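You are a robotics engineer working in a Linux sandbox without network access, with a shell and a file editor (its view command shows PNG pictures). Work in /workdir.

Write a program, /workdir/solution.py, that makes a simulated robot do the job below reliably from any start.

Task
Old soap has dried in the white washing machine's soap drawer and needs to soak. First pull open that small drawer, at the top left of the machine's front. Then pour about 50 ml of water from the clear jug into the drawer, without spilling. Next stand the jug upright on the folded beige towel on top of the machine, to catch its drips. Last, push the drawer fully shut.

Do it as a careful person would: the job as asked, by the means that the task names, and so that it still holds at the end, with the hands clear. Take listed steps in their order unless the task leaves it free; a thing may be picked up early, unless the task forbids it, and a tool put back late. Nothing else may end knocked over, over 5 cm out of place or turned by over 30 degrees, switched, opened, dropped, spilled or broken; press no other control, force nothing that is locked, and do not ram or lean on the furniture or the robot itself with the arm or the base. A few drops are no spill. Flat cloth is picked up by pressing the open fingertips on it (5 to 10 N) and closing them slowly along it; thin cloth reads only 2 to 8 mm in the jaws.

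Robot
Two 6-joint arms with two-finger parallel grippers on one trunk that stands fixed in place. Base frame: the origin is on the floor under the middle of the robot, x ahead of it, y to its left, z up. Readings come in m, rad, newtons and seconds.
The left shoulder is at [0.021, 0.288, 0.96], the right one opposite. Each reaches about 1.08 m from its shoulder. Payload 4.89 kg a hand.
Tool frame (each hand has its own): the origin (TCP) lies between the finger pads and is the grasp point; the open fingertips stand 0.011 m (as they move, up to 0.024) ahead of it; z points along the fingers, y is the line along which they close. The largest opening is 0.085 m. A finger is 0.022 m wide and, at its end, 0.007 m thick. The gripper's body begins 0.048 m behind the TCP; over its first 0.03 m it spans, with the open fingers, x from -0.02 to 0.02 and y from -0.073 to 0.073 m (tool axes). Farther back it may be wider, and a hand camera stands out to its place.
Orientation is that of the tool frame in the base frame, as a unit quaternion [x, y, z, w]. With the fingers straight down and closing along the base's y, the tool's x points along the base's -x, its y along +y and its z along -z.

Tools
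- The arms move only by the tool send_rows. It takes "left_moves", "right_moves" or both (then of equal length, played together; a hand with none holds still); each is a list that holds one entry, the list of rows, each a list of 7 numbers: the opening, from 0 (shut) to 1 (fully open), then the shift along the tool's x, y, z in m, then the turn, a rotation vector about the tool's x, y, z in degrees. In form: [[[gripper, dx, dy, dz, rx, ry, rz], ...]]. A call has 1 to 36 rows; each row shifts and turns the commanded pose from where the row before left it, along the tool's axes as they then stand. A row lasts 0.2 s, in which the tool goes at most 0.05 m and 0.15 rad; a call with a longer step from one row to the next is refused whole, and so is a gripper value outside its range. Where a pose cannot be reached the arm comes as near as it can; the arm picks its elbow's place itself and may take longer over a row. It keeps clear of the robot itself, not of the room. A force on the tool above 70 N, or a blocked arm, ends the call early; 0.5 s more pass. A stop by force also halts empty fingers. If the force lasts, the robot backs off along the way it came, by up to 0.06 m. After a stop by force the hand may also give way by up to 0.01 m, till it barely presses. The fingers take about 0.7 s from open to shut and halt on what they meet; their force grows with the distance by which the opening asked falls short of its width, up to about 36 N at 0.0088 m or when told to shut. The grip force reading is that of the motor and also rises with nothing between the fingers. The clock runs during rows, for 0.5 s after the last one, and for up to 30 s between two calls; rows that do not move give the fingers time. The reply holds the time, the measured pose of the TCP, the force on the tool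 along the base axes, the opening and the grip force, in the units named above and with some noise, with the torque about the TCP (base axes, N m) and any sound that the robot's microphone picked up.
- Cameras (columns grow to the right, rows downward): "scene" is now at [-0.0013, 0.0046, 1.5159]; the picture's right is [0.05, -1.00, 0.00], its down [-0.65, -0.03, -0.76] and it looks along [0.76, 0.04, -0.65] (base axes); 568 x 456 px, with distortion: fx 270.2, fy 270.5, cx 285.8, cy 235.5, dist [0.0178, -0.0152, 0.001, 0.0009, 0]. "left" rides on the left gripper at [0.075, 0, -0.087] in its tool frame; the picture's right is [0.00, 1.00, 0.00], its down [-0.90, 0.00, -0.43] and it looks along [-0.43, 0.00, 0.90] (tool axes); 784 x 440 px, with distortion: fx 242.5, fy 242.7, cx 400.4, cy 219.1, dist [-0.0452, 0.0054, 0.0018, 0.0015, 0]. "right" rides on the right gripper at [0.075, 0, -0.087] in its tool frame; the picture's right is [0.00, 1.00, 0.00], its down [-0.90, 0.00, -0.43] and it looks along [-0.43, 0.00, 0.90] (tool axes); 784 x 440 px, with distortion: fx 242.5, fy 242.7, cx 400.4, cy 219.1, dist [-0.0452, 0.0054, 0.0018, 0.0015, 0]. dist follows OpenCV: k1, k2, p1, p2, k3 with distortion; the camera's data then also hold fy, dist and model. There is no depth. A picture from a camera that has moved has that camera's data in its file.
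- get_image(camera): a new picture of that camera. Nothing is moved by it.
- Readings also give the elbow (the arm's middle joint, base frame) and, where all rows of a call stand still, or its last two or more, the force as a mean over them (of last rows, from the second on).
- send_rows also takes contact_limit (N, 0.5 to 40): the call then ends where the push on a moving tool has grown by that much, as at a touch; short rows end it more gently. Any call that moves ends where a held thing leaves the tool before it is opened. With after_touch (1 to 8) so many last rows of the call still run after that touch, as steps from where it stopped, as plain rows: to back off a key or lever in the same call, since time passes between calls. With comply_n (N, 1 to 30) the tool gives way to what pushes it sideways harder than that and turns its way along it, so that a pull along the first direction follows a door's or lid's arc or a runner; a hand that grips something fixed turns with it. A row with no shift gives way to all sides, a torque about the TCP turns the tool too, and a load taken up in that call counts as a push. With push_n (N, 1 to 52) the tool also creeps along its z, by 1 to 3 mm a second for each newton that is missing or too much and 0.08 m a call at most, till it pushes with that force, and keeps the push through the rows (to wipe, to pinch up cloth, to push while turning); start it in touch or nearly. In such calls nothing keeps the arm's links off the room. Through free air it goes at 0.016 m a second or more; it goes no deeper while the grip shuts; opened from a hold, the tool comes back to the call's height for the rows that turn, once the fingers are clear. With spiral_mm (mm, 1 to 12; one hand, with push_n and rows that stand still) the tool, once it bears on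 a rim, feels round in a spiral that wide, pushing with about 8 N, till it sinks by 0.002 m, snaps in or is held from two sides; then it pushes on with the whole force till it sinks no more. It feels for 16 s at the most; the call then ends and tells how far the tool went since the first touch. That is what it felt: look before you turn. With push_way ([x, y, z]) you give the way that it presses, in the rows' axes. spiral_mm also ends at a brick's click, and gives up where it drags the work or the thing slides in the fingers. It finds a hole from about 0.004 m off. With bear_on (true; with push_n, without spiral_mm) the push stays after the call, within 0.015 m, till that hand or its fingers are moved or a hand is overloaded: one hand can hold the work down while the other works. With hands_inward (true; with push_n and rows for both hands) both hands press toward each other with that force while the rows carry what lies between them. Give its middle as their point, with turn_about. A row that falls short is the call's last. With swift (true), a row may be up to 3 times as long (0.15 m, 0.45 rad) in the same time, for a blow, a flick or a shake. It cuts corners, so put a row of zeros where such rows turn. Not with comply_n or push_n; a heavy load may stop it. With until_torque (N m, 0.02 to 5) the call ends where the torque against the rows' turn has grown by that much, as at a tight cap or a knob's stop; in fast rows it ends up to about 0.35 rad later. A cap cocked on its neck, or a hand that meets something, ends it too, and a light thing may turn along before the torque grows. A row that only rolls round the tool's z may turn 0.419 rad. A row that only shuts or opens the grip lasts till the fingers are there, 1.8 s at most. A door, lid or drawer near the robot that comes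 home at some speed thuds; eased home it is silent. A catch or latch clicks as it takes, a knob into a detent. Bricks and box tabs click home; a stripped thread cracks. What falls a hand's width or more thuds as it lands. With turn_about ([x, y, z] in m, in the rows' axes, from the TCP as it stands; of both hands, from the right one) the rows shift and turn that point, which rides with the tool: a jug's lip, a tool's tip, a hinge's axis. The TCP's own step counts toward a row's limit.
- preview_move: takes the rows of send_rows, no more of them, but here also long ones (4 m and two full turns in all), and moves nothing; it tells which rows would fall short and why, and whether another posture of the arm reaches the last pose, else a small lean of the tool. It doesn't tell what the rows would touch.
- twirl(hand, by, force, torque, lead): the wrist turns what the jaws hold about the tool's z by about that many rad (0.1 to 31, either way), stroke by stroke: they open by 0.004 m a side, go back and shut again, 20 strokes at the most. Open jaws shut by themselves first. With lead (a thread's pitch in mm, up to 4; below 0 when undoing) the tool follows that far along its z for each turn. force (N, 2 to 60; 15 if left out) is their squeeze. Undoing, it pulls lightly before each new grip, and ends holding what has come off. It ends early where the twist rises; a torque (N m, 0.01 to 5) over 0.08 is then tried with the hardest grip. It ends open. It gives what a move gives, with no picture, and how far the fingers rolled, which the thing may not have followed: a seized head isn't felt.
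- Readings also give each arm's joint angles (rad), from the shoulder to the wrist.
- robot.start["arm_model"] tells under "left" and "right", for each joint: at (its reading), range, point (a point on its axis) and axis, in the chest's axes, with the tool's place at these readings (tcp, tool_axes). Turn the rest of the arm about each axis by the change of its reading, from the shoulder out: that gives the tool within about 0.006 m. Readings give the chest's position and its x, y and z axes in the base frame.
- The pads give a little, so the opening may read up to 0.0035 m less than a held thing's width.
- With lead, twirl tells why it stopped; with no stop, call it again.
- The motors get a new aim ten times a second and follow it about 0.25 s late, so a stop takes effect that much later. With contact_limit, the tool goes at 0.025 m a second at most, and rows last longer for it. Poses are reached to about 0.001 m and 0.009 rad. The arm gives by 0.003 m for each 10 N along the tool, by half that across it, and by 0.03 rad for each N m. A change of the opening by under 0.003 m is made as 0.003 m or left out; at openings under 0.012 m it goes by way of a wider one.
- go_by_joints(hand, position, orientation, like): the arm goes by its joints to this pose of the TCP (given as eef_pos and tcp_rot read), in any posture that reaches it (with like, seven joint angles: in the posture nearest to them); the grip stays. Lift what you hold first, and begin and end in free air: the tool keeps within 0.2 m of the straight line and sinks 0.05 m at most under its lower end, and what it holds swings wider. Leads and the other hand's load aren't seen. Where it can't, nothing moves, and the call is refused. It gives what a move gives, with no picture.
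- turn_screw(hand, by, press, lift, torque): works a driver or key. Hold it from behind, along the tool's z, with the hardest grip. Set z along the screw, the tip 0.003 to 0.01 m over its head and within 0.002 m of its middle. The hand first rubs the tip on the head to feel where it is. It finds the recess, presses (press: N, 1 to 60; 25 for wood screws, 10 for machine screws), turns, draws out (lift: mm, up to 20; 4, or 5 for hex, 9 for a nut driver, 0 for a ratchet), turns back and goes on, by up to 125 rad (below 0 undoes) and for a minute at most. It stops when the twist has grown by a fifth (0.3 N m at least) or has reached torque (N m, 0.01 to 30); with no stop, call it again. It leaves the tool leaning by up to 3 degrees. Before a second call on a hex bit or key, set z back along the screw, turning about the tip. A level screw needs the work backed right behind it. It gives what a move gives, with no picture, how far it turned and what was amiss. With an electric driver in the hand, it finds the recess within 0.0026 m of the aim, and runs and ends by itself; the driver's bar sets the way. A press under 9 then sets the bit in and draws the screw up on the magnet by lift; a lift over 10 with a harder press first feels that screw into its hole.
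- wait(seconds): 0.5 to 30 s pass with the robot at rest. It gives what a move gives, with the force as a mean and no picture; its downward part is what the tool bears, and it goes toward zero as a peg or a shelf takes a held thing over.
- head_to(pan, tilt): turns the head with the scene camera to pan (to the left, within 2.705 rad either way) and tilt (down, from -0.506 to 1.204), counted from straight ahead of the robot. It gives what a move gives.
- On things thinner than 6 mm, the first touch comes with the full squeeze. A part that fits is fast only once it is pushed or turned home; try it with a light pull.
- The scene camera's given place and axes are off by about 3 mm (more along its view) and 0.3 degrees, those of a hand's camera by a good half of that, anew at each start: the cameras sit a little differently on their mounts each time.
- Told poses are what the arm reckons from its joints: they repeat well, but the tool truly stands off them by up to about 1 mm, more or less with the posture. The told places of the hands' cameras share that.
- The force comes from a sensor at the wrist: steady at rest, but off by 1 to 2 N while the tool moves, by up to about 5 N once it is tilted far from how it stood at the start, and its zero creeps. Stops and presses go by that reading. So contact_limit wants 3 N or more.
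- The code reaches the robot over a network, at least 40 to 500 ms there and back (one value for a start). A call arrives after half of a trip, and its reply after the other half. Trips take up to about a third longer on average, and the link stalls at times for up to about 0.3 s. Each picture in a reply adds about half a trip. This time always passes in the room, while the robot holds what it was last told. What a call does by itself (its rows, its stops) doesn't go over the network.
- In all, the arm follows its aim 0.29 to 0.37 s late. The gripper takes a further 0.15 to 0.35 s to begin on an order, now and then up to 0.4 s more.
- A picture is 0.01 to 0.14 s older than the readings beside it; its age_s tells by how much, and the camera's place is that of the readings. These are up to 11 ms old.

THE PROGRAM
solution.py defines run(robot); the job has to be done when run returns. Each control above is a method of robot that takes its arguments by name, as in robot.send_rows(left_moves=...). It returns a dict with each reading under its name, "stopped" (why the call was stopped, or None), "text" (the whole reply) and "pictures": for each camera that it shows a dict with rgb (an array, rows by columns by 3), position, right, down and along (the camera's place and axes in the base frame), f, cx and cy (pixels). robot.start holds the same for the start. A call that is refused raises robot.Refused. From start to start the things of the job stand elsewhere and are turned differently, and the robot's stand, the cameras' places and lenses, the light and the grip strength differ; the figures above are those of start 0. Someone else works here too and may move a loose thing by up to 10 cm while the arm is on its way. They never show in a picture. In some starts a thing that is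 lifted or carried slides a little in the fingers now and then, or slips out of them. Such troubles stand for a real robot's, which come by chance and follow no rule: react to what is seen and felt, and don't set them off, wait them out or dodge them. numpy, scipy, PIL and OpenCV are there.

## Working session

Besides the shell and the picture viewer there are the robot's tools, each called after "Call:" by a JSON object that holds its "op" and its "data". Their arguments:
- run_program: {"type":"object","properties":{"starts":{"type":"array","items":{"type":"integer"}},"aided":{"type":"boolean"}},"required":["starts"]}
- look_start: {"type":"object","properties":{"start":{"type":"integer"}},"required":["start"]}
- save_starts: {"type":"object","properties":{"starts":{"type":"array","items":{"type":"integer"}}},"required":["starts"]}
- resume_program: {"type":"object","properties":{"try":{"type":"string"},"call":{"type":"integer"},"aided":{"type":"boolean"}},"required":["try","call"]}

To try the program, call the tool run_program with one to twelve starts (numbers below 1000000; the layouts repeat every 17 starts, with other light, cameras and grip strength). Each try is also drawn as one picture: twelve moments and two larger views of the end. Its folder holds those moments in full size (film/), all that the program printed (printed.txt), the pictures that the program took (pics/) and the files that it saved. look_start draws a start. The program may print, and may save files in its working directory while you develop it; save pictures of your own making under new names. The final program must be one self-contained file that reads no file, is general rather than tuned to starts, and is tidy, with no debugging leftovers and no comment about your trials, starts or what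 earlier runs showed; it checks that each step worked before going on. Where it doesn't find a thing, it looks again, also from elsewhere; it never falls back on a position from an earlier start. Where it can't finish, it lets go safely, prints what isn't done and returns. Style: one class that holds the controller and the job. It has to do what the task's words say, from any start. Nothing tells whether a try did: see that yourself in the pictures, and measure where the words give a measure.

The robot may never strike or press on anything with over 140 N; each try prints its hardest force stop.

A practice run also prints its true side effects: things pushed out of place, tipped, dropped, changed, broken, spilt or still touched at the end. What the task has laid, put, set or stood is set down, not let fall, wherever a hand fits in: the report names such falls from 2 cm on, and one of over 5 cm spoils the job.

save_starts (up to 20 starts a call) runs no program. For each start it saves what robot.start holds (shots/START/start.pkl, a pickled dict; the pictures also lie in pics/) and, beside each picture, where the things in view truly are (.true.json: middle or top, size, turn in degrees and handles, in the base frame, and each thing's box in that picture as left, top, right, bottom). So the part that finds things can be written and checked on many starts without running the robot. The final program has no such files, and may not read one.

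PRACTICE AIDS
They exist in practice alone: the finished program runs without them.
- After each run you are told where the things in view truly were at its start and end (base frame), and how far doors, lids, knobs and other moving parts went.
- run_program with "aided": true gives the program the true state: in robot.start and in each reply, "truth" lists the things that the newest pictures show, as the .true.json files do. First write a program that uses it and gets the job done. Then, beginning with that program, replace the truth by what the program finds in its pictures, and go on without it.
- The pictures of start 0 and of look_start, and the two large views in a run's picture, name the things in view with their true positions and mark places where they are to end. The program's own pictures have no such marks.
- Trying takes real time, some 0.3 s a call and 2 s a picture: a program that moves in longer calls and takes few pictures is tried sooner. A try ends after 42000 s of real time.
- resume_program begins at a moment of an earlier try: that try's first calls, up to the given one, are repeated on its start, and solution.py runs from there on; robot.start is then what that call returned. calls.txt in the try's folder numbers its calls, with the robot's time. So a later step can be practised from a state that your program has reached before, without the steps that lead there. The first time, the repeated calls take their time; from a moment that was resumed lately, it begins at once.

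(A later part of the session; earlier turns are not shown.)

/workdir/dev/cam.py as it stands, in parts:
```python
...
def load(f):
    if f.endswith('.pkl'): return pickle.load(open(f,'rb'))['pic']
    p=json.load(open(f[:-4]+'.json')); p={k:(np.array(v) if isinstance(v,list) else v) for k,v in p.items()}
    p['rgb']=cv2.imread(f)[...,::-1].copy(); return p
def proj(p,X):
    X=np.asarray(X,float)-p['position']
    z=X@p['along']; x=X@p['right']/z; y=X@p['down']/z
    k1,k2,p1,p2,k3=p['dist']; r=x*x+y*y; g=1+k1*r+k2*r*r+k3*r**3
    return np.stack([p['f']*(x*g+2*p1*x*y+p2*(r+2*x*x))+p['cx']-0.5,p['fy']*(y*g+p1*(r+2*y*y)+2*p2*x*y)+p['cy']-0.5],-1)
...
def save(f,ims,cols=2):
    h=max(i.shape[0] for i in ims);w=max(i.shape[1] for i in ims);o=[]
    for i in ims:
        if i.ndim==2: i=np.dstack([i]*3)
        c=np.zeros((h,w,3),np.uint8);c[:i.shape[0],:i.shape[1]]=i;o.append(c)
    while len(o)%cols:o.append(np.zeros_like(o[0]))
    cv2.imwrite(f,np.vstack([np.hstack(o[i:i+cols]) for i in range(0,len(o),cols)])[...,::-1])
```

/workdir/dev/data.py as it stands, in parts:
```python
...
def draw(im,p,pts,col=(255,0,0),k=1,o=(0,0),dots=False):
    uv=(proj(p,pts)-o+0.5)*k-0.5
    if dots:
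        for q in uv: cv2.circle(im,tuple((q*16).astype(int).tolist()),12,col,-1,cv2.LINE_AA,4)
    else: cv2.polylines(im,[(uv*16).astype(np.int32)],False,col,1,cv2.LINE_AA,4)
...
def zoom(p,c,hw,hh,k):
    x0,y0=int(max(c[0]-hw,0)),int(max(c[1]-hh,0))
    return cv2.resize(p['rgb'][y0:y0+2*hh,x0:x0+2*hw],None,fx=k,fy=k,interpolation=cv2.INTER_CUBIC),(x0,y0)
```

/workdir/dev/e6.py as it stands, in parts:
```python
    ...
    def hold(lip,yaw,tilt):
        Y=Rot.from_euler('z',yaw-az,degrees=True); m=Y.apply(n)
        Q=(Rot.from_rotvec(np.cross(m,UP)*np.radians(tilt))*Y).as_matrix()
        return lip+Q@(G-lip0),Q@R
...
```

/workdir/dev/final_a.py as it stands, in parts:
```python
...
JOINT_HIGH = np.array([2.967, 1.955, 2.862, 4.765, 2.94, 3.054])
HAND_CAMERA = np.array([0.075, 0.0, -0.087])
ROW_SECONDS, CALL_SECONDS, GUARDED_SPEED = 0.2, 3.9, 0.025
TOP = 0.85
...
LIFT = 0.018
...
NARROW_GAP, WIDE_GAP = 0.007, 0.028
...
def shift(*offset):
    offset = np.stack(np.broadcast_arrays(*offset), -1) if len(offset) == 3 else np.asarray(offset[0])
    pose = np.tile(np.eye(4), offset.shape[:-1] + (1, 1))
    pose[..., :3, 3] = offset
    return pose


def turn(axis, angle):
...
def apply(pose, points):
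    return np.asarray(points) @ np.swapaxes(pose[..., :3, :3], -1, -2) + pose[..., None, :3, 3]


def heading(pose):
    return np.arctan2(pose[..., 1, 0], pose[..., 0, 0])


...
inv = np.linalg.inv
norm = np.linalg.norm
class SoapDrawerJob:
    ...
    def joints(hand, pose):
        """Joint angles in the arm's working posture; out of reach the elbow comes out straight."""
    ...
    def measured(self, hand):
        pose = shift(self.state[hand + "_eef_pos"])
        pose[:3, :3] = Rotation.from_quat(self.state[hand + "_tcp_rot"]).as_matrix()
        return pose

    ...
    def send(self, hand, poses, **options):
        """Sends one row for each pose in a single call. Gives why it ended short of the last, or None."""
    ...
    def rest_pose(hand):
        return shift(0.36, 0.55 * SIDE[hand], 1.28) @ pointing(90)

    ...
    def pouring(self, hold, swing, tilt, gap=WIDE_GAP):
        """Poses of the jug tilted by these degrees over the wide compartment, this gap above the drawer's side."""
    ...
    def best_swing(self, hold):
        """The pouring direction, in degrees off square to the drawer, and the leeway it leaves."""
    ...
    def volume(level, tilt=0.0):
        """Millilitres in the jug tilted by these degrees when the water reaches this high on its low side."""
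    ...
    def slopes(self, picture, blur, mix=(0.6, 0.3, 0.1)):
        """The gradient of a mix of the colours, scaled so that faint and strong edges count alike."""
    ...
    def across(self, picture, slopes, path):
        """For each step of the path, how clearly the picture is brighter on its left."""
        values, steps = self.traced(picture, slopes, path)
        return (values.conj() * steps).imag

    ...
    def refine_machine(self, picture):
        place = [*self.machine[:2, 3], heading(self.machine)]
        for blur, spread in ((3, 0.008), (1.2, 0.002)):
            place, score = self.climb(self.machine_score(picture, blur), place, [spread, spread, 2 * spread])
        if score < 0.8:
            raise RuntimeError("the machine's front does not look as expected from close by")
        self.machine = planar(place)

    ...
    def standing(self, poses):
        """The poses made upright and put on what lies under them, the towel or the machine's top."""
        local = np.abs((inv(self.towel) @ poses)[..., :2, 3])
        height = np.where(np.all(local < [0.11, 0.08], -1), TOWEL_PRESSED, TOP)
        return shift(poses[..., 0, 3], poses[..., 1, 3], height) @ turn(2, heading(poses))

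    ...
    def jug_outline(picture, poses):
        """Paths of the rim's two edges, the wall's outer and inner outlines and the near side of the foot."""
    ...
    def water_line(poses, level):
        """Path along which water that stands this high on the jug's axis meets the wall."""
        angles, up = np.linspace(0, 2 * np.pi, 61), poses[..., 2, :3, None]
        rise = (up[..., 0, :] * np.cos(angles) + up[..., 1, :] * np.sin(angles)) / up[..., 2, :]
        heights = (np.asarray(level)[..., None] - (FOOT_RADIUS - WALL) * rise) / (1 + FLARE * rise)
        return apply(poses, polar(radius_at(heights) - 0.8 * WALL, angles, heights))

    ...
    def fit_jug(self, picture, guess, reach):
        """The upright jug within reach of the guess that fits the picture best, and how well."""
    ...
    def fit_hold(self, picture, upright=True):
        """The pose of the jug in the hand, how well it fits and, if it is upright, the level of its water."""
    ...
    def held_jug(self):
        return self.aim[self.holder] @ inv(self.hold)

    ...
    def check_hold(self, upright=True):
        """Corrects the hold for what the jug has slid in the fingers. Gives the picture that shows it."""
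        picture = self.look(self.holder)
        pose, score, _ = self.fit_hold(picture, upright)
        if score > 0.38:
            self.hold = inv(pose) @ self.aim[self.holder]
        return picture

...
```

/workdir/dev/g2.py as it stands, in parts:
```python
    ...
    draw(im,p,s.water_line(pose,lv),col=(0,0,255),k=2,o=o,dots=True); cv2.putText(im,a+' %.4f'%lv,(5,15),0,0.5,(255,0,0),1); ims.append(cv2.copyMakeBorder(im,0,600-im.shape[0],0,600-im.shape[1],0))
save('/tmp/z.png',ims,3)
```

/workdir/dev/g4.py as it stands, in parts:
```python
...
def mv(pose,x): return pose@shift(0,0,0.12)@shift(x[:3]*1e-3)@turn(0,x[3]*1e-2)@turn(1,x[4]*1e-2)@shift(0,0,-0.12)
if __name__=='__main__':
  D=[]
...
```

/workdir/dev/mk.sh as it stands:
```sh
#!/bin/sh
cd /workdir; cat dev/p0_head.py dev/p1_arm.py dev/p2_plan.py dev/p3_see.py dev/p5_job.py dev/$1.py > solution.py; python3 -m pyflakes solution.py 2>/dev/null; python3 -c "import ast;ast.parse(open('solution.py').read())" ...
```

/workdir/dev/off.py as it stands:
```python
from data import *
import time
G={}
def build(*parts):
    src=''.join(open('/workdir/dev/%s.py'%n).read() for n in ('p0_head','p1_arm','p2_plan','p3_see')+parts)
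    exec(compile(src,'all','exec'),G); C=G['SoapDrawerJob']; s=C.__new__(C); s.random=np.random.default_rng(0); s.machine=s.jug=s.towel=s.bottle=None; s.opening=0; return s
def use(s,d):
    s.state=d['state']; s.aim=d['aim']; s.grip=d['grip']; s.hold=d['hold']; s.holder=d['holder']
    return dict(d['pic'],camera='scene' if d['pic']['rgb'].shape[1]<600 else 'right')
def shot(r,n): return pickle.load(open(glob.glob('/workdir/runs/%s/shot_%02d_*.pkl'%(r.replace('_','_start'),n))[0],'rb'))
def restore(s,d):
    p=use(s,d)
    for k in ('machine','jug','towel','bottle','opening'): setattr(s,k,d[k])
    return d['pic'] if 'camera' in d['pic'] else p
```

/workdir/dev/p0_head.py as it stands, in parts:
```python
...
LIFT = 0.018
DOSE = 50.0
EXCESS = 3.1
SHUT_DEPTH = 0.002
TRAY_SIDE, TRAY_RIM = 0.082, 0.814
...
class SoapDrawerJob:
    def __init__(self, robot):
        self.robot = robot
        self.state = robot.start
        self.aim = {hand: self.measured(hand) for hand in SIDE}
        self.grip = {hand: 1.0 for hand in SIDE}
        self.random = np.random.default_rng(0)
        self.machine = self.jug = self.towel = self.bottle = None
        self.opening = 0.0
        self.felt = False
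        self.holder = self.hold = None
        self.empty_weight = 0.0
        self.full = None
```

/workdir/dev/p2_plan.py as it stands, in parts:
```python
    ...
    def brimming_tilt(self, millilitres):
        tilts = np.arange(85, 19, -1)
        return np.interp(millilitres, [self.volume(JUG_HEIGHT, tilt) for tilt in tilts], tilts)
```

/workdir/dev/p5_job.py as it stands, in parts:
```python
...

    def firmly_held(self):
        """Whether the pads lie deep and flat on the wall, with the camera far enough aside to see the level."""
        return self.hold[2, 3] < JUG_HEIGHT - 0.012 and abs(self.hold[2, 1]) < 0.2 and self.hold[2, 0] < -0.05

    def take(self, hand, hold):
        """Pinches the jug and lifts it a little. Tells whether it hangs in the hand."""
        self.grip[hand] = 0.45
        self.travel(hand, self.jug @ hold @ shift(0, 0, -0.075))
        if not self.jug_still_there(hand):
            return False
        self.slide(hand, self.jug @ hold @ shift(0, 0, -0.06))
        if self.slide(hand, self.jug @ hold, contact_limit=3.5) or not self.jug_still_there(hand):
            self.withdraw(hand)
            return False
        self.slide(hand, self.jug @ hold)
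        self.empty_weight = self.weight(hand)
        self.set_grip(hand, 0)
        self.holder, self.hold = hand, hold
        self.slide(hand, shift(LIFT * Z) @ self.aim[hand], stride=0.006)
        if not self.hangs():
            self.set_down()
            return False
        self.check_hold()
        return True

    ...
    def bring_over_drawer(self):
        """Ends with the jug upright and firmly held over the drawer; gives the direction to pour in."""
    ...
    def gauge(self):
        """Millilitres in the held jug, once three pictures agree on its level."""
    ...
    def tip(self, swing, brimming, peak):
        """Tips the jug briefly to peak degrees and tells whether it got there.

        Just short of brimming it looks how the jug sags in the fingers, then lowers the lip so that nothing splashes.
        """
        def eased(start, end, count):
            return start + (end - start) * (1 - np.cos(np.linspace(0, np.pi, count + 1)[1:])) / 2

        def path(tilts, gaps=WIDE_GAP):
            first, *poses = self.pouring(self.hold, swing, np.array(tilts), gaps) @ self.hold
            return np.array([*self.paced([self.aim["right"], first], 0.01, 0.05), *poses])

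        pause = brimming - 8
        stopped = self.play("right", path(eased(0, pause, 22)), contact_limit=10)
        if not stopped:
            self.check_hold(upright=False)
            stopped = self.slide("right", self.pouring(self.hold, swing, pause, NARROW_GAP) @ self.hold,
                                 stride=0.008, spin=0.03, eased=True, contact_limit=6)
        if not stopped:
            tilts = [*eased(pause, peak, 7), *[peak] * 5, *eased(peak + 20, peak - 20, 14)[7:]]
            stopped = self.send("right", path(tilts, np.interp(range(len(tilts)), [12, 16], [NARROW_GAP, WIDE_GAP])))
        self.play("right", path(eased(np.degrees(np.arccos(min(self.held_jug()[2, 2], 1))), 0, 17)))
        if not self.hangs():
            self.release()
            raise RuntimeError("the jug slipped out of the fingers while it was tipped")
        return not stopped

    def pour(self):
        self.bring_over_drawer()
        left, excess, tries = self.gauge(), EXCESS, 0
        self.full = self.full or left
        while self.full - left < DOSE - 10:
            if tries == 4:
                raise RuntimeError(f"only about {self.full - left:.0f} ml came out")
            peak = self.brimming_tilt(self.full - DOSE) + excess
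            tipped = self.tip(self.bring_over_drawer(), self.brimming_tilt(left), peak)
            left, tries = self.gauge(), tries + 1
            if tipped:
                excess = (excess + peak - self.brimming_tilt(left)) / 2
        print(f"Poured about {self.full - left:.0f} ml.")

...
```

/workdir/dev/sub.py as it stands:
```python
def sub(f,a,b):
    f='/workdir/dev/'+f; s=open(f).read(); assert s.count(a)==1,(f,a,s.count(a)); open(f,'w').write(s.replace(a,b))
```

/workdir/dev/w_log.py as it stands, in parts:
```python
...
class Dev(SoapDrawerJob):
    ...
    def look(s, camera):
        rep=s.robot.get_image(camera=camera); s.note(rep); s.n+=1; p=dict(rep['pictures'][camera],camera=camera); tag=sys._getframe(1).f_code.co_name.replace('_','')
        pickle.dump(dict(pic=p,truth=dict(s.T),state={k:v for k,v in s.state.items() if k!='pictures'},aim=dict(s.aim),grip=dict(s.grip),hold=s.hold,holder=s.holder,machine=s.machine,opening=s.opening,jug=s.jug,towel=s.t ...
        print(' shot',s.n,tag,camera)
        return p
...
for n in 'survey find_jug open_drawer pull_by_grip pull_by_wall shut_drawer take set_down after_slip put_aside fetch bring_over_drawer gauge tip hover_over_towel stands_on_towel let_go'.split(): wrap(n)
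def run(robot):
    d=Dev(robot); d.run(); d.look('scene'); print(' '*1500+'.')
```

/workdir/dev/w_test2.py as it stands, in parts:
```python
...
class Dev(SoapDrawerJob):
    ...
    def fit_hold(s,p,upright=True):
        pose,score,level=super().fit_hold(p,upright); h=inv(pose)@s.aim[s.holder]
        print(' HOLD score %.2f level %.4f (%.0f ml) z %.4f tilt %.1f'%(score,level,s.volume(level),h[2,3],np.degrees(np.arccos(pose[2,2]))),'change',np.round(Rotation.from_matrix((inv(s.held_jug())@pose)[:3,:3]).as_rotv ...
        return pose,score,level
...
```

```bash
cd /workdir; ls runs/024_start53/pics | grep png | tr '\n' ' '; echo; cat runs/024_start53/pics/$(ls runs/024_start53/pics | grep json | tail -1); echo; sed -n 38,125p runs/024_start53/calls.txt | cut -c1-150
```

```text
000_left.png 000_right.png 000_scene.png 005_scene.png 006_scene.png 009_right.png 011_right.png 025_right.png 035_right.png 038_right.png 041_right.png 043_right.png 047_right.png 054_right.png 062_right.png 064_right.png 067_right.png 069_right.png 075_right.png 083_right.png 085_right.png 087_right.png 093_right.png 100_right.png 103_right.png 105_right.png 108_right.png 113_right.png 121_right.png 123_right.png 125_right.png 130_right.png 137_right.png 139_right.png 142_right.png 152_right.png 153_scene.png 163_right.png 165_right.png 168_scene.png 181_right.png 
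{"position": [0.4179, 0.0037, 1.0741], "right": [0.1186, 0.993, 0.0004], "down": [0.6274, -0.0753, 0.7751], "along": [0.7696, -0.0917, -0.6318], "f": 242.5, "cx": 400.4, "cy": 219.1, "fy": 242.7, "dist": [-0.0452, 0.0054, 0.0018, 0.0015, 0], "model": "radial", "age_s": 0.047}
38 75.6 s wait
39 78.2 s send_rows
40 80.0 s send_rows
41 81.4 s wait
42 81.8 s get_image
43 87.2 s send_rows
44 92.2 s send_rows
45 97.2 s send_rows
46 98.6 s wait
47 99.0 s get_image
48 101.4 s wait
49 101.8 s get_image
50 104.2 s wait
51 104.5 s get_image
52 106.9 s wait
53 107.3 s get_image
54 111.6 s send_rows
55 115.1 s send_rows
56 119.3 s send_rows
57 119.7 s get_image
58 122.6 s send_rows
59 127.4 s send_rows
60 132.2 s send_rows
61 133.5 s wait
62 135.0 s wait
63 135.4 s get_image
64 137.6 s wait
65 138.1 s get_image
66 140.3 s wait
67 140.8 s get_image
68 145.0 s send_rows
69 148.8 s send_rows
70 152.8 s send_rows
71 153.3 s get_image
72 156.2 s send_rows
73 161.1 s send_rows
74 165.5 s send_rows
75 166.9 s wait
76 168.3 s wait
77 168.7 s get_image
78 170.9 s wait
79 171.3 s get_image
80 173.6 s wait
81 174.0 s get_image
82 176.7 s send_rows
83 178.1 s wait
84 178.5 s get_image
85 182.8 s send_rows
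86 186.4 s send_rows
87 190.6 s send_rows
88 191.1 s get_image
89 193.9 s send_rows
90 198.7 s send_rows
91 203.1 s send_rows
92 204.5 s wait
93 205.9 s wait
94 206.4 s get_image
95 208.6 s wait
96 209.0 s get_image
97 211.3 s wait
98 211.7 s get_image
99 216.1 s send_rows
100 219.8 s send_rows
101 223.9 s send_rows
102 224.2 s get_image
103 227.0 s send_rows
104 231.8 s send_rows
105 236.2 s send_rows
106 237.7 s wait
107 239.0 s wait
108 239.4 s get_image
109 241.6 s wait
110 242.1 s get_image
111 244.3 s wait
112 244.8 s get_image
113 250.2 s send_rows
114 254.2 s send_rows
115 258.8 s send_rows
116 263.5 s send_rows
117 268.1 s send_rows
118 272.6 s send_rows
119 274.1 s wait
120 274.5 s get_image
121 275.8 s get_image
122 277.7 s wait
123 280.3 s send_rows
124 281.8 s wait
125 283.0 s send_rows
```

View /workdir/runs/024_start53/film.png

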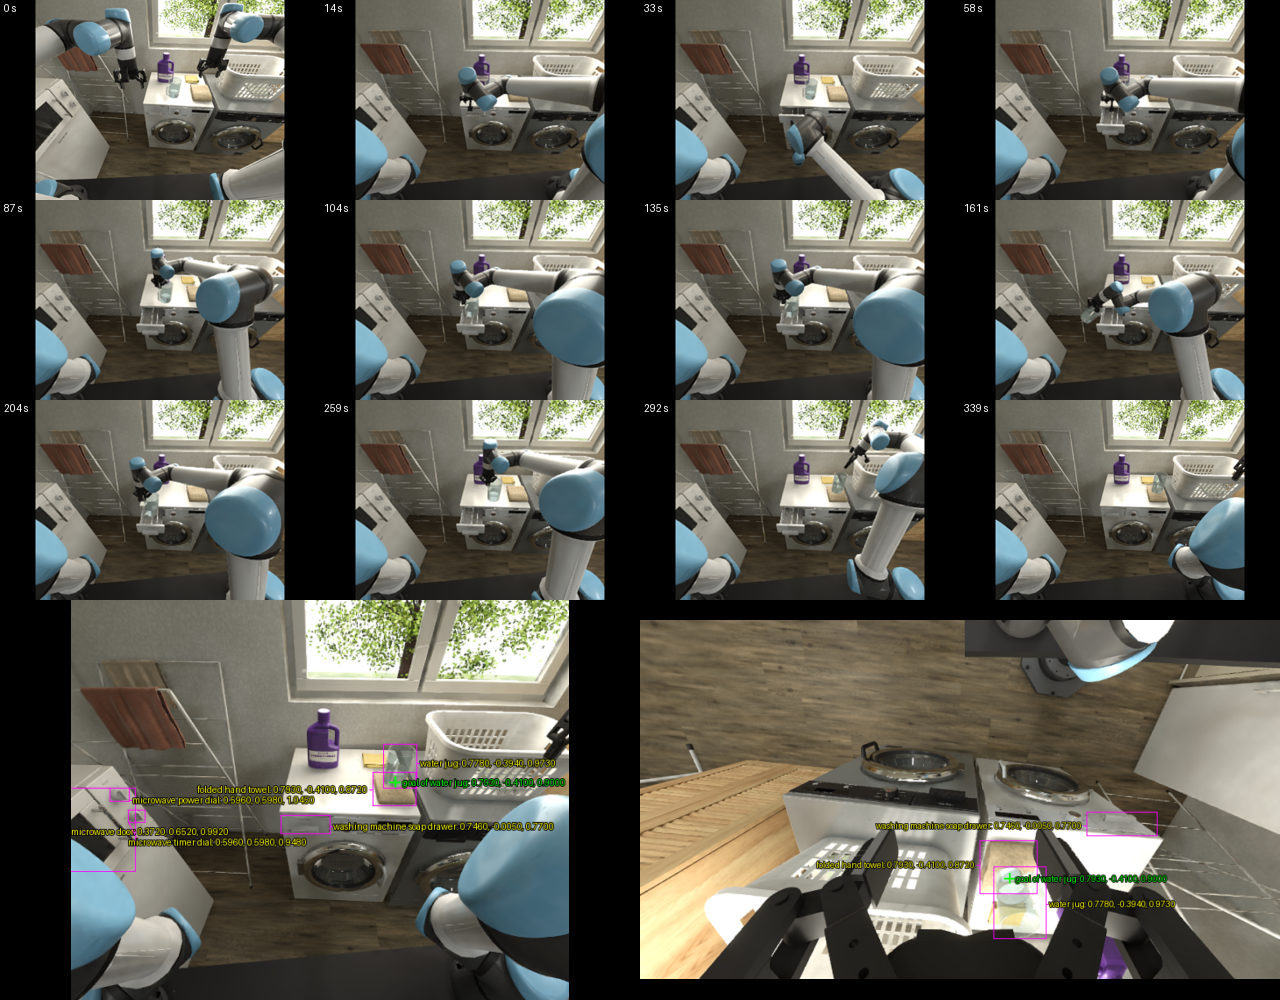

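```bash
cd /workdir/dev; cat data.py | head -40; cat g2.py; cat > rp.py <<'E'
from off import *
import json
s=build('p5_job'); globals().update({k:G[k] for k in ('outline','apply','shift','turn','inv','norm','heading','ring','LIFT','TOP','HAND_CAMERA')})
def pic(f):
    p=json.load(open(f[:-4]+'.json')); p['rgb']=cv2.imread(f)[...,::-1].copy(); p['camera']=f[:-4].split('_')[-1]; p['n']=int(f.split('/')[-1][:3])
    for k in ('position','right','down','along'): p[k]=np.array(p[k])
    return p
def tool(p):
    a=np.arctan2(0.43,0.90); C=np.array([[0,1,0],[-np.cos(a),0,-np.sin(a)],[-np.sin(a),0,np.cos(a)]]).T
    R=np.array([p['right'],p['down'],p['along']]).T@C.T; u,_,v=np.linalg.svd(R); T=np.eye(4); T[:3,:3]=u@v; T[:3,3]=p['position']-T[:3,:3]@HAND_CAMERA; return T
def pics(r): return [pic(f) for f in sorted(glob.glob('/workdir/runs/%s/pics/*.png'%r.replace('_','_start')))][3:]
def dec(h):
    piv=turn(2,np.arctan2(h[1,3],h[0,3])); T=inv(piv)@h; up=inv(T)[:3,2]; side=np.sign(T[0,1])
    return 'lean %5.1f sag %5.2f z %5.1f r %.1f'%(np.degrees(np.arctan2(-up[0],-up[2])),side*np.degrees(np.arcsin(up[1])),h[2,3]*1e3,norm(h[:2,3])*1e3)
levels=np.arange(0.035,0.115,0.0001)
def stand(p,guess):
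    pose,sc=s.fit_jug(p,guess,0.06)
    w=s.across(p,s.slopes(p,1.0)+s.slopes(p,1.5,(1.3,-0.8,-0.5)),s.water_line(pose,levels)).mean(1); lv=levels[w.argmin()]
    return pose,sc,lv
if __name__=='__main__':
    P=pics('024_53'); N={p['n']:p for p in P}; s.towel=shift(0.793,-0.41,TOP); ims=[]
    for n in (38,41,43,47):
        pose,sc,lv=stand(N[n],shift(0.78,-0.16,TOP)); print(n,pose[:3,3],'%.2f %.0f'%(sc,s.volume(lv)))
    s.holder='right'; s.hold=inv(shift(0,0,LIFT)@s.standing(pose))@tool(N[54])
    for p in P:
        if 54<=p['n']<=152:
            s.aim={'right':tool(p)}; up=s.held_jug()[2,2]>0.9; want=np.degrees(np.arccos(s.held_jug()[2,2]))
            pose,sc,lv=s.fit_hold(p,up); s.hold=inv(pose)@s.aim['right']
            print(p['n'],'score %.2f'%sc,'%.0f ml'%s.volume(lv) if up else 'pause ','tilt %.1f (%.1f)'%(np.degrees(np.arccos(pose[2,2])),want),dec(s.hold))
            if p['n'] in (69,75,87,93,105,113,130,142):
                c=proj(p,apply(pose,[[0,0,0.12]]))[0]; im,o=zoom(p,c,160,150,1.5)
                for path in s.jug_outline(p,pose): draw(im,p,path,col=(255,0,0),k=1.5,o=o,dots=True)
                if up: draw(im,p,s.water_line(pose,lv)[::2],col=(0,0,255),k=1.5,o=o,dots=True)
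                ims.append(cv2.copyMakeBorder(im,0,450-im.shape[0],0,480-im.shape[1],0))
    for n in (163,165):
        pose,sc,lv=stand(N[n],shift(0.793,-0.41,TOP)); print(n,pose[:3,3],'%.2f %.0f'%(sc,s.volume(lv)))
    save('/tmp/z.png',ims,4)
E
OMP_NUM_THREADS=1 timeout 550 python3 rp.py
```

```text
import glob,pickle,sys,re
sys.path.insert(0,'/workdir/dev')
from cam import *; from vis import *
exec(open('/workdir/dev/p0_head.py').read().split('class SoapDrawerJob')[0])
RUNS=sorted(glob.glob('/workdir/runs/009_*')+glob.glob('/workdir/runs/010_*'),key=lambda s:int(s.split('start')[1]))
def shots(run,tag): return [pickle.load(open(f,'rb')) for f in sorted(glob.glob(run+'/shot_*_%s_*.pkl'%tag))]
def num(run): return int(run.split('start')[1])
def draw(im,p,pts,col=(255,0,0),k=1,o=(0,0),dots=False):
    uv=(proj(p,pts)-o+0.5)*k-0.5
    if dots:
        for q in uv: cv2.circle(im,tuple((q*16).astype(int).tolist()),12,col,-1,cv2.LINE_AA,4)
    else: cv2.polylines(im,[(uv*16).astype(np.int32)],False,col,1,cv2.LINE_AA,4)
def true_machine(run):
    T=shots(run,'survey')[0]['truth']; H=np.array(T['washing machine soap drawer']['handles'][0])
    ys=[]; T=pickle.load(open(sorted(glob.glob(run+'/shot*'))[-1],'rb'))['truth']
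    for k,l in (('washing machine start button',(0.0227,-0.445)),('washing machine power button',(0.0227,-0.34)),('washing machine program dial',(0.014,-0.185))):
        if k in T: d=np.array(T[k]['centre'])-H; ys.append(np.arctan2(d[1],d[0])-np.arctan2(l[1],l[0]))
    return np.array([H[0],H[1],np.mean(ys)])
def frame(m): return shift(m[0],m[1],0)@turn(2,m[2])
def true_jug(T,off=0.024):
    j=T['water jug']; return shift(*j['centre'][:2],j['foot_top_z'][0])@turn(2,np.radians(j['yaw']+180))@shift(-off,0,0)
def true_towel(T):
    t=T['folded hand towel']; return shift(*t['centre'][:2],TOP)@turn(2,np.radians(t['yaw']))
def zoom(p,c,hw,hh,k):
    x0,y0=int(max(c[0]-hw,0)),int(max(c[1]-hh,0))
    return cv2.resize(p['rgb'][y0:y0+2*hh,x0:x0+2*hw],None,fx=k,fy=k,interpolation=cv2.INTER_CUBIC),(x0,y0)
from off import *
s=build('p5_job'); ims=[]
for a in sys.argv[1:]:
    r,n=a.split(':'); d=shot(r,int(n)); p=restore(s,d); e=shot(r,int(n)+1); pose=d['aim']['right']@inv(e['hold'])
    c=proj(p,apply(pose,[[0,0,0.13]]))[0]; im,o=zoom(p,c,150,150,2); raw=im.copy()
    for path in s.jug_outline(p,pose): draw(im,p,path,k=2,o=o,dots=True)
    L=[l for l in open('/workdir/runs/%s/printed.txt'%r.replace('_','_start')).read().split(' shot ') if l.startswith('%d '%int(n))][0]; lv=float(re.search(r'level (\S+)',L).group(1))
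    draw(im,p,s.water_line(pose,lv),col=(0,0,255),k=2,o=o,dots=True); cv2.putText(im,a+' %.4f'%lv,(5,15),0,0.5,(255,0,0),1); ims.append(cv2.copyMakeBorder(im,0,600-im.shape[0],0,600-im.shape[1],0))
save('/tmp/z.png',ims,3)
38 [ 0.781  -0.164   0.8551] 0.86 491
41 [ 0.7773 -0.1613  0.8549] 0.83 496
43 [ 0.7779 -0.1584  0.8545] 0.74 498
47 [ 0.7788 -0.1584  0.8527] 0.75 492
54 score 0.73 489 ml tilt 0.7 (0.0) lean  13.7 sag -0.93 z 134.9 r 50.4
62 score 0.51 494 ml tilt 0.9 (0.3) lean  13.2 sag -0.75 z 135.1 r 50.2
64 score 0.56 494 ml tilt 1.0 (0.9) lean  13.1 sag -0.80 z 135.0 r 50.2
67 score 0.56 494 ml tilt 1.0 (0.9) lean  13.0 sag -0.79 z 135.0 r 50.2
69 score 0.57 495 ml tilt 1.2 (1.0) lean  12.8 sag -0.79 z 135.0 r 50.1
75 score 0.68 pause  tilt 51.2 (51.8) lean  12.5 sag -0.11 z 135.5 r 50.8
83 score 0.57 477 ml tilt 0.8 (0.1) lean  12.2 sag -0.72 z 135.8 r 50.3
85 score 0.56 477 ml tilt 0.8 (0.8) lean  12.2 sag -0.73 z 135.7 r 50.3
87 score 0.58 477 ml tilt 0.8 (0.8) lean  12.1 sag -0.74 z 135.7 r 50.2
93 score 0.65 pause  tilt 52.0 (52.7) lean  12.3 sag -0.11 z 136.0 r 50.6
100 score 0.52 469 ml tilt 0.8 (0.5) lean  11.8 sag -0.68 z 136.4 r 50.4
103 score 0.53 469 ml tilt 0.8 (0.8) lean  11.8 sag -0.68 z 136.4 r 50.3
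105 score 0.53 469 ml tilt 0.8 (0.8) lean  11.8 sag -0.67 z 136.4 r 50.4
108 score 0.59 470 ml tilt 0.6 (0.6) lean  11.8 sag -0.65 z 136.7 r 50.7
113 score 0.66 pause  tilt 52.3 (52.9) lean  11.8 sag  0.02 z 136.3 r 50.5
121 score 0.58 454 ml tilt 0.9 (0.3) lean  11.4 sag -0.53 z 137.2 r 50.2
123 score 0.57 454 ml tilt 0.9 (0.9) lean  11.4 sag -0.52 z 137.2 r 50.2
125 score 0.58 455 ml tilt 0.9 (0.9) lean  11.4 sag -0.53 z 137.3 r 50.2
130 score 0.64 pause  tilt 52.3 (53.3) lean  11.5 sag  0.46 z 137.2 r 50.7
137 score 0.55 439 ml tilt 1.3 (0.3) lean  11.1 sag -0.40 z 138.2 r 50.6
139 score 0.56 439 ml tilt 1.3 (1.3) lean  11.1 sag -0.46 z 138.0 r 50.5
142 score 0.58 439 ml tilt 1.3 (1.3) lean  11.0 sag -0.47 z 138.0 r 50.5
152 score 0.50 431 ml tilt 0.5 (0.1) lean  10.9 sag -0.88 z 137.3 r 50.4
163 [ 0.7951 -0.4123  0.8991] 0.70 439
165 [ 0.7923 -0.4088  0.8979] 0.64 444
```

View /tmp/z.png

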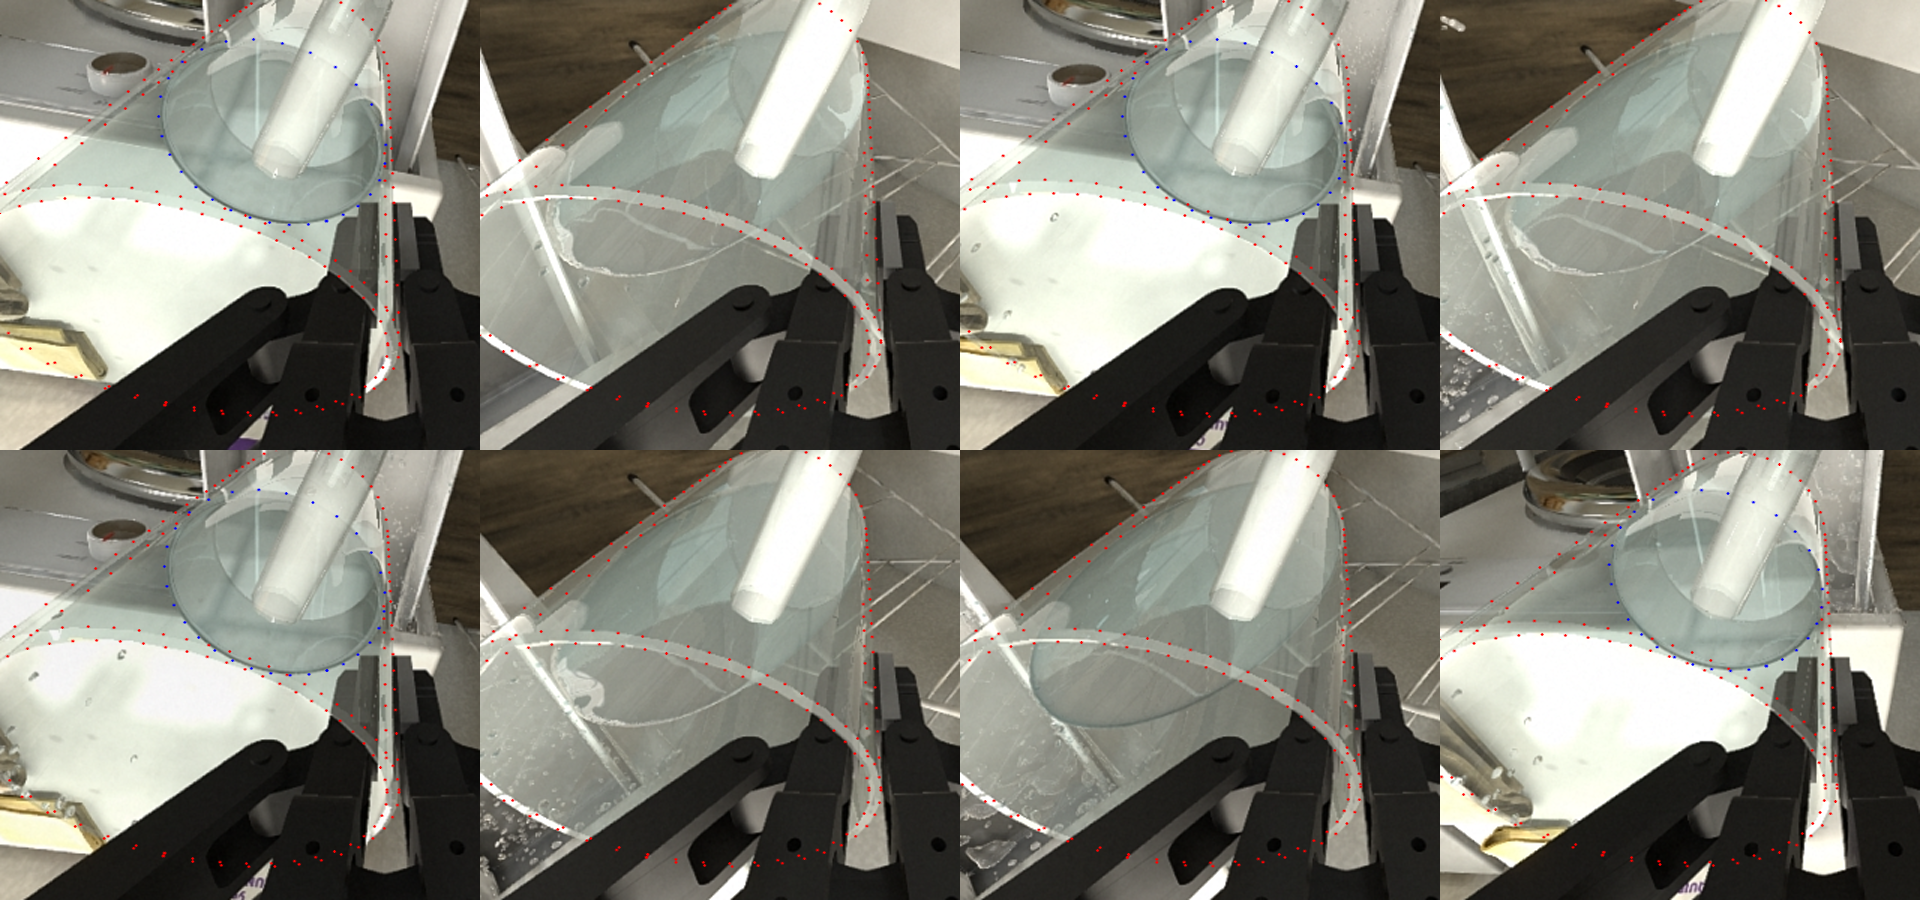

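```bash
cd /workdir/dev; cat > rp2.py <<'E'
from rp import *
planar=G['planar']
P=pics('024_53'); N={p['n']:p for p in P}; s.towel=shift(0.793,-0.41,TOP)
s.machine=planar(np.array([0.642,0.012,np.radians(-7)])); s.refine_machine(N[9]); print(s.machine[:2,3],np.degrees(heading(s.machine)))
s.machine=s.machine@shift((inv(s.machine)@shift(0.642,0.012,0))[0,3],0,0)
pose,sc,lv=stand(N[47],shift(0.78,-0.16,TOP))
s.holder='right'; s.hold=inv(shift(0,0,LIFT)@shift(s.standing(pose)[:3,3])@turn(2,np.radians(129)))@tool(N[54])
for n in (54,69,75):
    s.aim={'right':tool(N[n]),'left':s.rest_pose('left')}; pose,sc,lv=s.fit_hold(N[n],n!=75); s.hold=inv(pose)@s.aim['right']
s.grip={'left':1,'right':0}; s.opening=0.18; print(s.best_swing(s.hold))
np.set_printoptions(precision=3,suppress=True)
for sw in (-20,-10,0,10,20): print(sw,norm(s.pouring(s.hold,sw,51.8)-pose))
sw=min((-20,-10,0,10,20),key=lambda sw:norm(s.pouring(s.hold,sw,51.8)-pose))
for t in (0,30,52,56,60,63,65,67): print(t,s.joints('right',s.pouring(s.hold,sw,t,0.007)@s.hold))
src=open('w_log.py').read(); src=src[:src.index('def run(robot):')]+f'''
def run(robot):
    d=Dev(robot); d.holder="right"; d.grip["right"]=0; d.opening=0.18
    d.machine=np.array({s.machine.tolist()})
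    d.hold=np.array({s.hold.tolist()})
    eased=lambda a,b,n:a+(b-a)*(1-np.cos(np.linspace(0,np.pi,n+1)[1:]))/2
    print(robot.start['text'])
    d.check_hold(False)
    tilts = [*eased(51.85, 65.1, 7)]
    d.send("right", d.pouring(d.hold,{sw},np.array(tilts),NARROW_GAP)@d.hold); print(d.state['text']); print('arm tilt',np.degrees(np.arccos((d.measured('right')@inv(d.hold))[2,2])))
    p=d.look('right'); aim=dict(d.aim)
    d.send("right", d.pouring(d.hold,{sw},np.array([60,55,50,48]),NARROW_GAP)@d.hold); d.aim=aim
    d.fit_hold(p,False)
'''
open('w_exp3.py','w').write(src)
E
OMP_NUM_THREADS=1 python3 rp2.py; ./mk.sh w_exp3
```

```text
[0.6413 0.0086] -6.756853468880067
(np.int64(10), np.float64(0.023117090233949145))
-20 0.7648898233826071
-10 0.5236650383426451
0 0.2795450949699755
10 0.05268192223001887
20 0.22451041936231744
0 [0.601 0.433 1.456 2.076 1.684 0.531]
30 [0.563 0.538 1.536 2.54  1.244 0.641]
52 [0.459 0.701 1.726 3.12  0.9   0.758]
56 [0.437 0.72  1.745 3.207 0.836 0.791]
60 [0.415 0.742 1.76  3.297 0.774 0.832]
63 [0.399 0.761 1.767 3.368 0.729 0.869]
65 [0.388 0.776 1.769 3.418 0.699 0.896]
67 [0.378 0.792 1.77  3.47  0.67  0.926]
 1216  6925 62898 solution.py
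```

Call:
{"op": "resume_program", "data": {"try": "024_start53", "call": 58, "aided": true}}

```text
start 53: the program ran to its end; ended at 129 s after 4 calls; force stops 0; side effects: water jug tipped; water jug is still touched; picture: runs/025_start53/film.png
truly, at the start (base frame, m): washing machine soap drawer middle [0.746, -0.005, 0.77], slid to 0.0 (shut 0.0, open 0.2); water jug middle [0.767, -0.142, 0.93], turned -51.0 degrees; folded hand towel middle [0.793, -0.41, 0.878], turned -7.0 degrees; washing machine power button middle [0.623, -0.328, 0.76], slid to -0.0 (shut 0.0, open 0.002); washing machine program dial middle [0.633, -0.173, 0.776], turned to -0.0 degrees (shut 0.0, open 315.0)
truly, at the end (base frame, m): washing machine soap drawer middle [0.566, 0.016, 0.77], slid to 0.1808 (shut 0.0, open 0.2); water jug middle [0.571, 0.175, 0.843], turned -16.0 degrees; folded hand towel middle [0.793, -0.41, 0.878], turned -7.0 degrees; microwave door middle [0.372, 0.652, 0.992], turned to 0.0 degrees (shut 0.0, open 100.0); microwave power dial middle [0.596, 0.598, 1.045], turned to 180.0 degrees (shut 0.0, open 180.0); washing machine program dial middle [0.633, -0.173, 0.776], turned to -0.0 degrees (shut 0.0, open 315.0); microwave timer dial middle [0.596, 0.598, 0.948], turned to -0.0 degrees (shut 0.0, open 300.0)
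truly, parts that move: washing machine soap drawer slides from 0 (shut) to 200 (open) mm: 0 at the start, 0 to 180.8 on the way, 180.8 at the end; washing machine power button slides from 0 (shut) to 2 (open) mm: -0 at the start, -0 to -0 on the way, -0 at the end; washing machine program dial turns from 0 (shut) to 315 (open) degrees: -0 at the start, -0 to -0 on the way, -0 at the end; microwave door turns from 0 (shut) to 100 (open) degrees: 0 at the start, 0 to 0 on the way, 0 at the end; microwave power dial turns from 0 (shut) to 180 (open) degrees: 180 at the start, 180 to 180 on the way, 180 at the end; microwave timer dial turns from 0 (shut) to 300 (open) degrees: -0 at the start, -0 to -0 on the way, -0 at the end; washing machine door turns from 0 (shut) to 130 (open) degrees: 0 at the start, 0 to 0 on the way, 0 at the end; washing machine start button slides from 0 (shut) to 2 (open) mm: -0 at the start, -0 to -0 on the way, -0 at the end
time: 122.6
left_eef_pos: [0.3601, 0.5501, 1.2802]
left_tcp_rot: [0.0, 1.0, -0.001, -0.001]
left_contact_force: [0.3, 0.2, -0.3]
left_moment: [-0.03, 0.05, -0.02]
left_width: 0.0851
left_grasp_force: 0.2
left_joint angles: [-0.831, -0.375, 0.0, 1.506, 1.127, 1.571, -0.831]
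left_elbow: [-0.0401, 0.2998, 1.355]
right_eef_pos: [0.5868, 0.1598, 0.9066]
right_tcp_rot: [0.012, 0.895, 0.437, 0.091]
right_contact_force: [-1.1, 0.3, -6.2]
right_moment: [-0.24, -0.12, -0.12]
right_width: 0.0052
right_grasp_force: 20.3
right_joint angles: [0.463, 0.703, 0.0, 1.724, 3.126, 0.902, 0.742]
right_elbow: [0.3029, -0.2912, 1.2843]
right joints allow a turn about the tool's z of: [2.269, -3.665]
chest position: [0.0002, -0.0002, 0.9599]
chest axes: [[1.0, 0.0, -0.0001], [0.0, 1.0, 0.0], [0.0001, 0.0, 1.0]]
head pan, tilt: [-0.079, 0.75]
 shot 1 checkhold right
 HOLD score 0.67 level 0.0693 (451 ml) z 0.1337 tilt 52.0 change [-0.2 -0.1 -0. ] foot [-0.0851  0.2164  0.7839] true tilt 52
time: 126.0
left_eef_pos: [0.3602, 0.5501, 1.2801]
left_tcp_rot: [0.0, 1.0, -0.001, -0.001]
left_contact_force: [0.5, 0.4, -0.6]
left_moment: [-0.05, 0.08, -0.01]
left_width: 0.0851
left_grasp_force: 0.1
left_joint angles: [-0.831, -0.375, 0.0, 1.506, 1.127, 1.571, -0.831]
left_elbow: [-0.0401, 0.2998, 1.355]
right_eef_pos: [0.5879, 0.1422, 0.9149]
right_tcp_rot: [0.025, 0.838, 0.538, 0.085]
right_contact_force: [-1.2, 1.3, -7.8]
right_moment: [-0.11, -0.12, -0.2]
right_width: 0.0056
right_grasp_force: 21.0
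right_joint angles: [0.389, 0.782, 0.0, 1.768, 3.435, 0.696, 0.883]
right_elbow: [0.3341, -0.2997, 1.2617]
right joints allow a turn about the tool's z of: [2.094, -3.84]
chest position: [0.0003, -0.0002, 0.9599]
chest axes: [[1.0, 0.0, -0.0002], [0.0, 1.0, 0.0], [0.0002, 0.0, 1.0]]
head pan, tilt: [-0.079, 0.75]
arm tilt 65.34983188250341
 shot 2 run right
 HOLD score 0.58 level 0.0580 (370 ml) z 0.1343 tilt 62.4 change [ 2.4  1.4 -0. ] foot [-0.083   0.221   0.8073] true tilt 63
```

```bash
cd /workdir/dev; python3 - <<'E'
from sub import sub
sub('p0_head.py','''DOSE = 50.0
EXCESS = 3.1
''','''DOSE, DOSE_SLACK = 50.0, 6.0
OUTFLOW = 0.127
''')
sub('p0_head.py','''        self.full = None
''','''        self.full = self.peak_sag = None
''')
s=open('p2_plan.py').read().rstrip('\n')+'''

    def tilt_for(self, before, after):
        """The tilt at which one brief tip takes the jug from before to after millilitres.

        The flow grows with the square of the tilt past brimming, so a tip adds OUTFLOW to the inverse of that excess.
        """
        drop = max(self.brimming_tilt(after) - self.brimming_tilt(before), 0)
        return self.brimming_tilt(after) + (np.sqrt(drop * (drop + 4 / OUTFLOW)) - drop) / 2
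'''
open('p2_plan.py','w').write(s)
sub('p5_job.py','''        self.holder, self.hold = hand, hold
''','''        self.holder, self.hold, self.peak_sag = hand, hold, -np.inf
''')
sub('p5_job.py','''    def firmly_held(self):''','''    def sag(self):
        """Degrees by which the jug is tipped less than the pads that hold it."""
        return np.degrees(np.arcsin(self.hold[2, 1])) * np.sign(np.dot(self.hold[:2, 1], self.hold[:2, 3]))

    def firmly_held(self):''')
sub('p5_job.py','abs(self.hold[2, 1]) < 0.2 and','abs(self.sag()) < 11.5 and')
sub('p5_job.py','''            self.check_hold(upright=False)
''','''            self.check_hold(upright=False)
            self.peak_sag = max(self.peak_sag, self.sag())
            peak += self.peak_sag - self.sag()
''')
sub('p5_job.py','''        self.bring_over_drawer()
        left, excess, tries = self.gauge(), EXCESS, 0
        self.full = self.full or left
        while self.full - left < DOSE - 10:
            if tries == 4:
                raise RuntimeError(f"only about {self.full - left:.0f} ml came out")
            peak = self.brimming_tilt(self.full - DOSE) + excess
            tipped = self.tip(self.bring_over_drawer(), self.brimming_tilt(left), peak)
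            left, tries = self.gauge(), tries + 1
            if tipped:
                excess = (excess + peak - self.brimming_tilt(left)) / 2
''','''        """Tips till the level has sunk by the dose. Too much cannot be undone, so a shortfall is believed in part."""
        self.bring_over_drawer()
        left, tips = self.gauge(), 0
        self.full = self.full or left
        while self.full - left < DOSE - DOSE_SLACK:
            if tips == 6:
                raise RuntimeError(f"only about {self.full - left:.0f} ml came out")
            before, peak = left, self.tilt_for(left, self.full - DOSE)
            tipped = self.tip(self.bring_over_drawer(), self.brimming_tilt(before), peak)
            left, tips = self.gauge(), tips + 1
            if tipped:
                self.peak_sag += 0.55 * (peak - self.tilt_for(before, left))
''')
E
./mk.sh tail; awk 'length>120{print FILENAME": "FNR": "length}' ../solution.py; grep -n -B3 -A4 "Reading pictures" ../solution.py; ls ../runs/024_start54/pics | grep png | tr '\n' ' '; sed -n 40,72p ../runs/024_start54/calls.txt | tr '\n' ';'
cat > rp3.py <<'E'
from rp import *
planar=G['planar']
run,m,jug,yaw,full=eval(sys.argv[1]); last=int(sys.argv[2])
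P=[p for p in pics(run) if p['camera']=='right']; s.towel=shift(0.793,-0.41,TOP)
s.machine=planar(np.array([m[0],m[1],np.radians(m[2])])); s.refine_machine(P[0])
s.machine=s.machine@shift((inv(s.machine)@shift(m[0],m[1],0))[0,3],0,0)
pose,sc,lv=stand(P[7],shift(*jug,TOP))
s.holder='right'; s.hold=inv(shift(0,0,LIFT)@shift(s.standing(pose)[:3,3])@turn(2,np.radians(yaw)))@tool(P[8])
for p in P[8:]:
    if p['n']>last: break
    s.aim={'right':tool(p),'left':s.rest_pose('left')}; up=s.held_jug()[2,2]>0.9; pose,sc,lv=s.fit_hold(p,up); s.hold=inv(pose)@s.aim['right']; print(p['n'],'%.2f %.0f'%(sc,s.volume(lv)),up,dec(s.hold),s.sag())
src=open('w_log.py').read(); src=src[:src.index('def run(robot):')]+f'''
def run(robot):
    d=Dev(robot); d.holder="right"; d.grip["right"]=0; d.opening=0.18; d.peak_sag=-np.inf
    d.machine=np.array({s.machine.tolist()})
    d.hold=np.array({s.hold.tolist()})
    d.full,d.peak_sag={full}
    d.pour()
'''
open('w_exp3.py','w').write(src)
E
OMP_NUM_THREADS=1 python3 rp3.py "'024_53',(0.642,0.012,-7),(0.78,-0.16),129,(None,-90)" 62; ./mk.sh w_exp3
```

```text
 1181  6786 59721 solution.py
437-        drop = max(self.brimming_tilt(after) - self.brimming_tilt(before), 0)
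438-        return self.brimming_tilt(after) + (np.sqrt(drop * (drop + 4 / OUTFLOW)) - drop) / 2
439-
440:    # ---- Reading pictures ----
441-
442-    def look(self, camera):
443-        return dict(self.robot.get_image(camera=camera)["pictures"][camera], camera=camera)
444-
000_left.png 000_right.png 000_scene.png 005_scene.png 006_scene.png 010_right.png 012_right.png 026_right.png 036_right.png 038_right.png 041_right.png 043_right.png 047_right.png 054_right.png 060_right.png 062_right.png 064_right.png 067_right.png 071_right.png 079_right.png 081_right.png 084_right.png 093_right.png 094_scene.png 104_right.png 106_right.png 110_scene.png 122_right.png 40 71.8 s send_rows;41 73.5 s send_rows;42 74.6 s wait;43 74.8 s get_image;44 80.2 s send_rows;45 84.9 s send_rows;46 86.1 s wait;47 86.3 s get_image;48 88.4 s wait;49 88.5 s get_image;50 90.6 s wait;51 90.8 s get_image;52 92.9 s wait;53 93.1 s get_image;54 98.4 s send_rows;55 103.2 s send_rows;56 103.4 s get_image;57 106.2 s send_rows;58 110.9 s send_rows;59 115.1 s send_rows;60 116.3 s wait;61 117.5 s wait;62 117.7 s get_image;63 119.8 s wait;64 119.9 s get_image;65 121.9 s wait;66 122.1 s get_image;67 127.1 s send_rows;68 131.4 s send_rows;69 135.8 s send_rows;70 140.1 s send_rows;71 144.5 s send_rows;72 145.7 s wait;54 0.73 490 True lean  13.7 sag -0.93 z 134.9 r 50.4 -0.9276731443109547
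62 0.50 494 True lean  13.2 sag -0.75 z 135.1 r 50.2 -0.7475464687341153
 1225  7028 63389 solution.py
```

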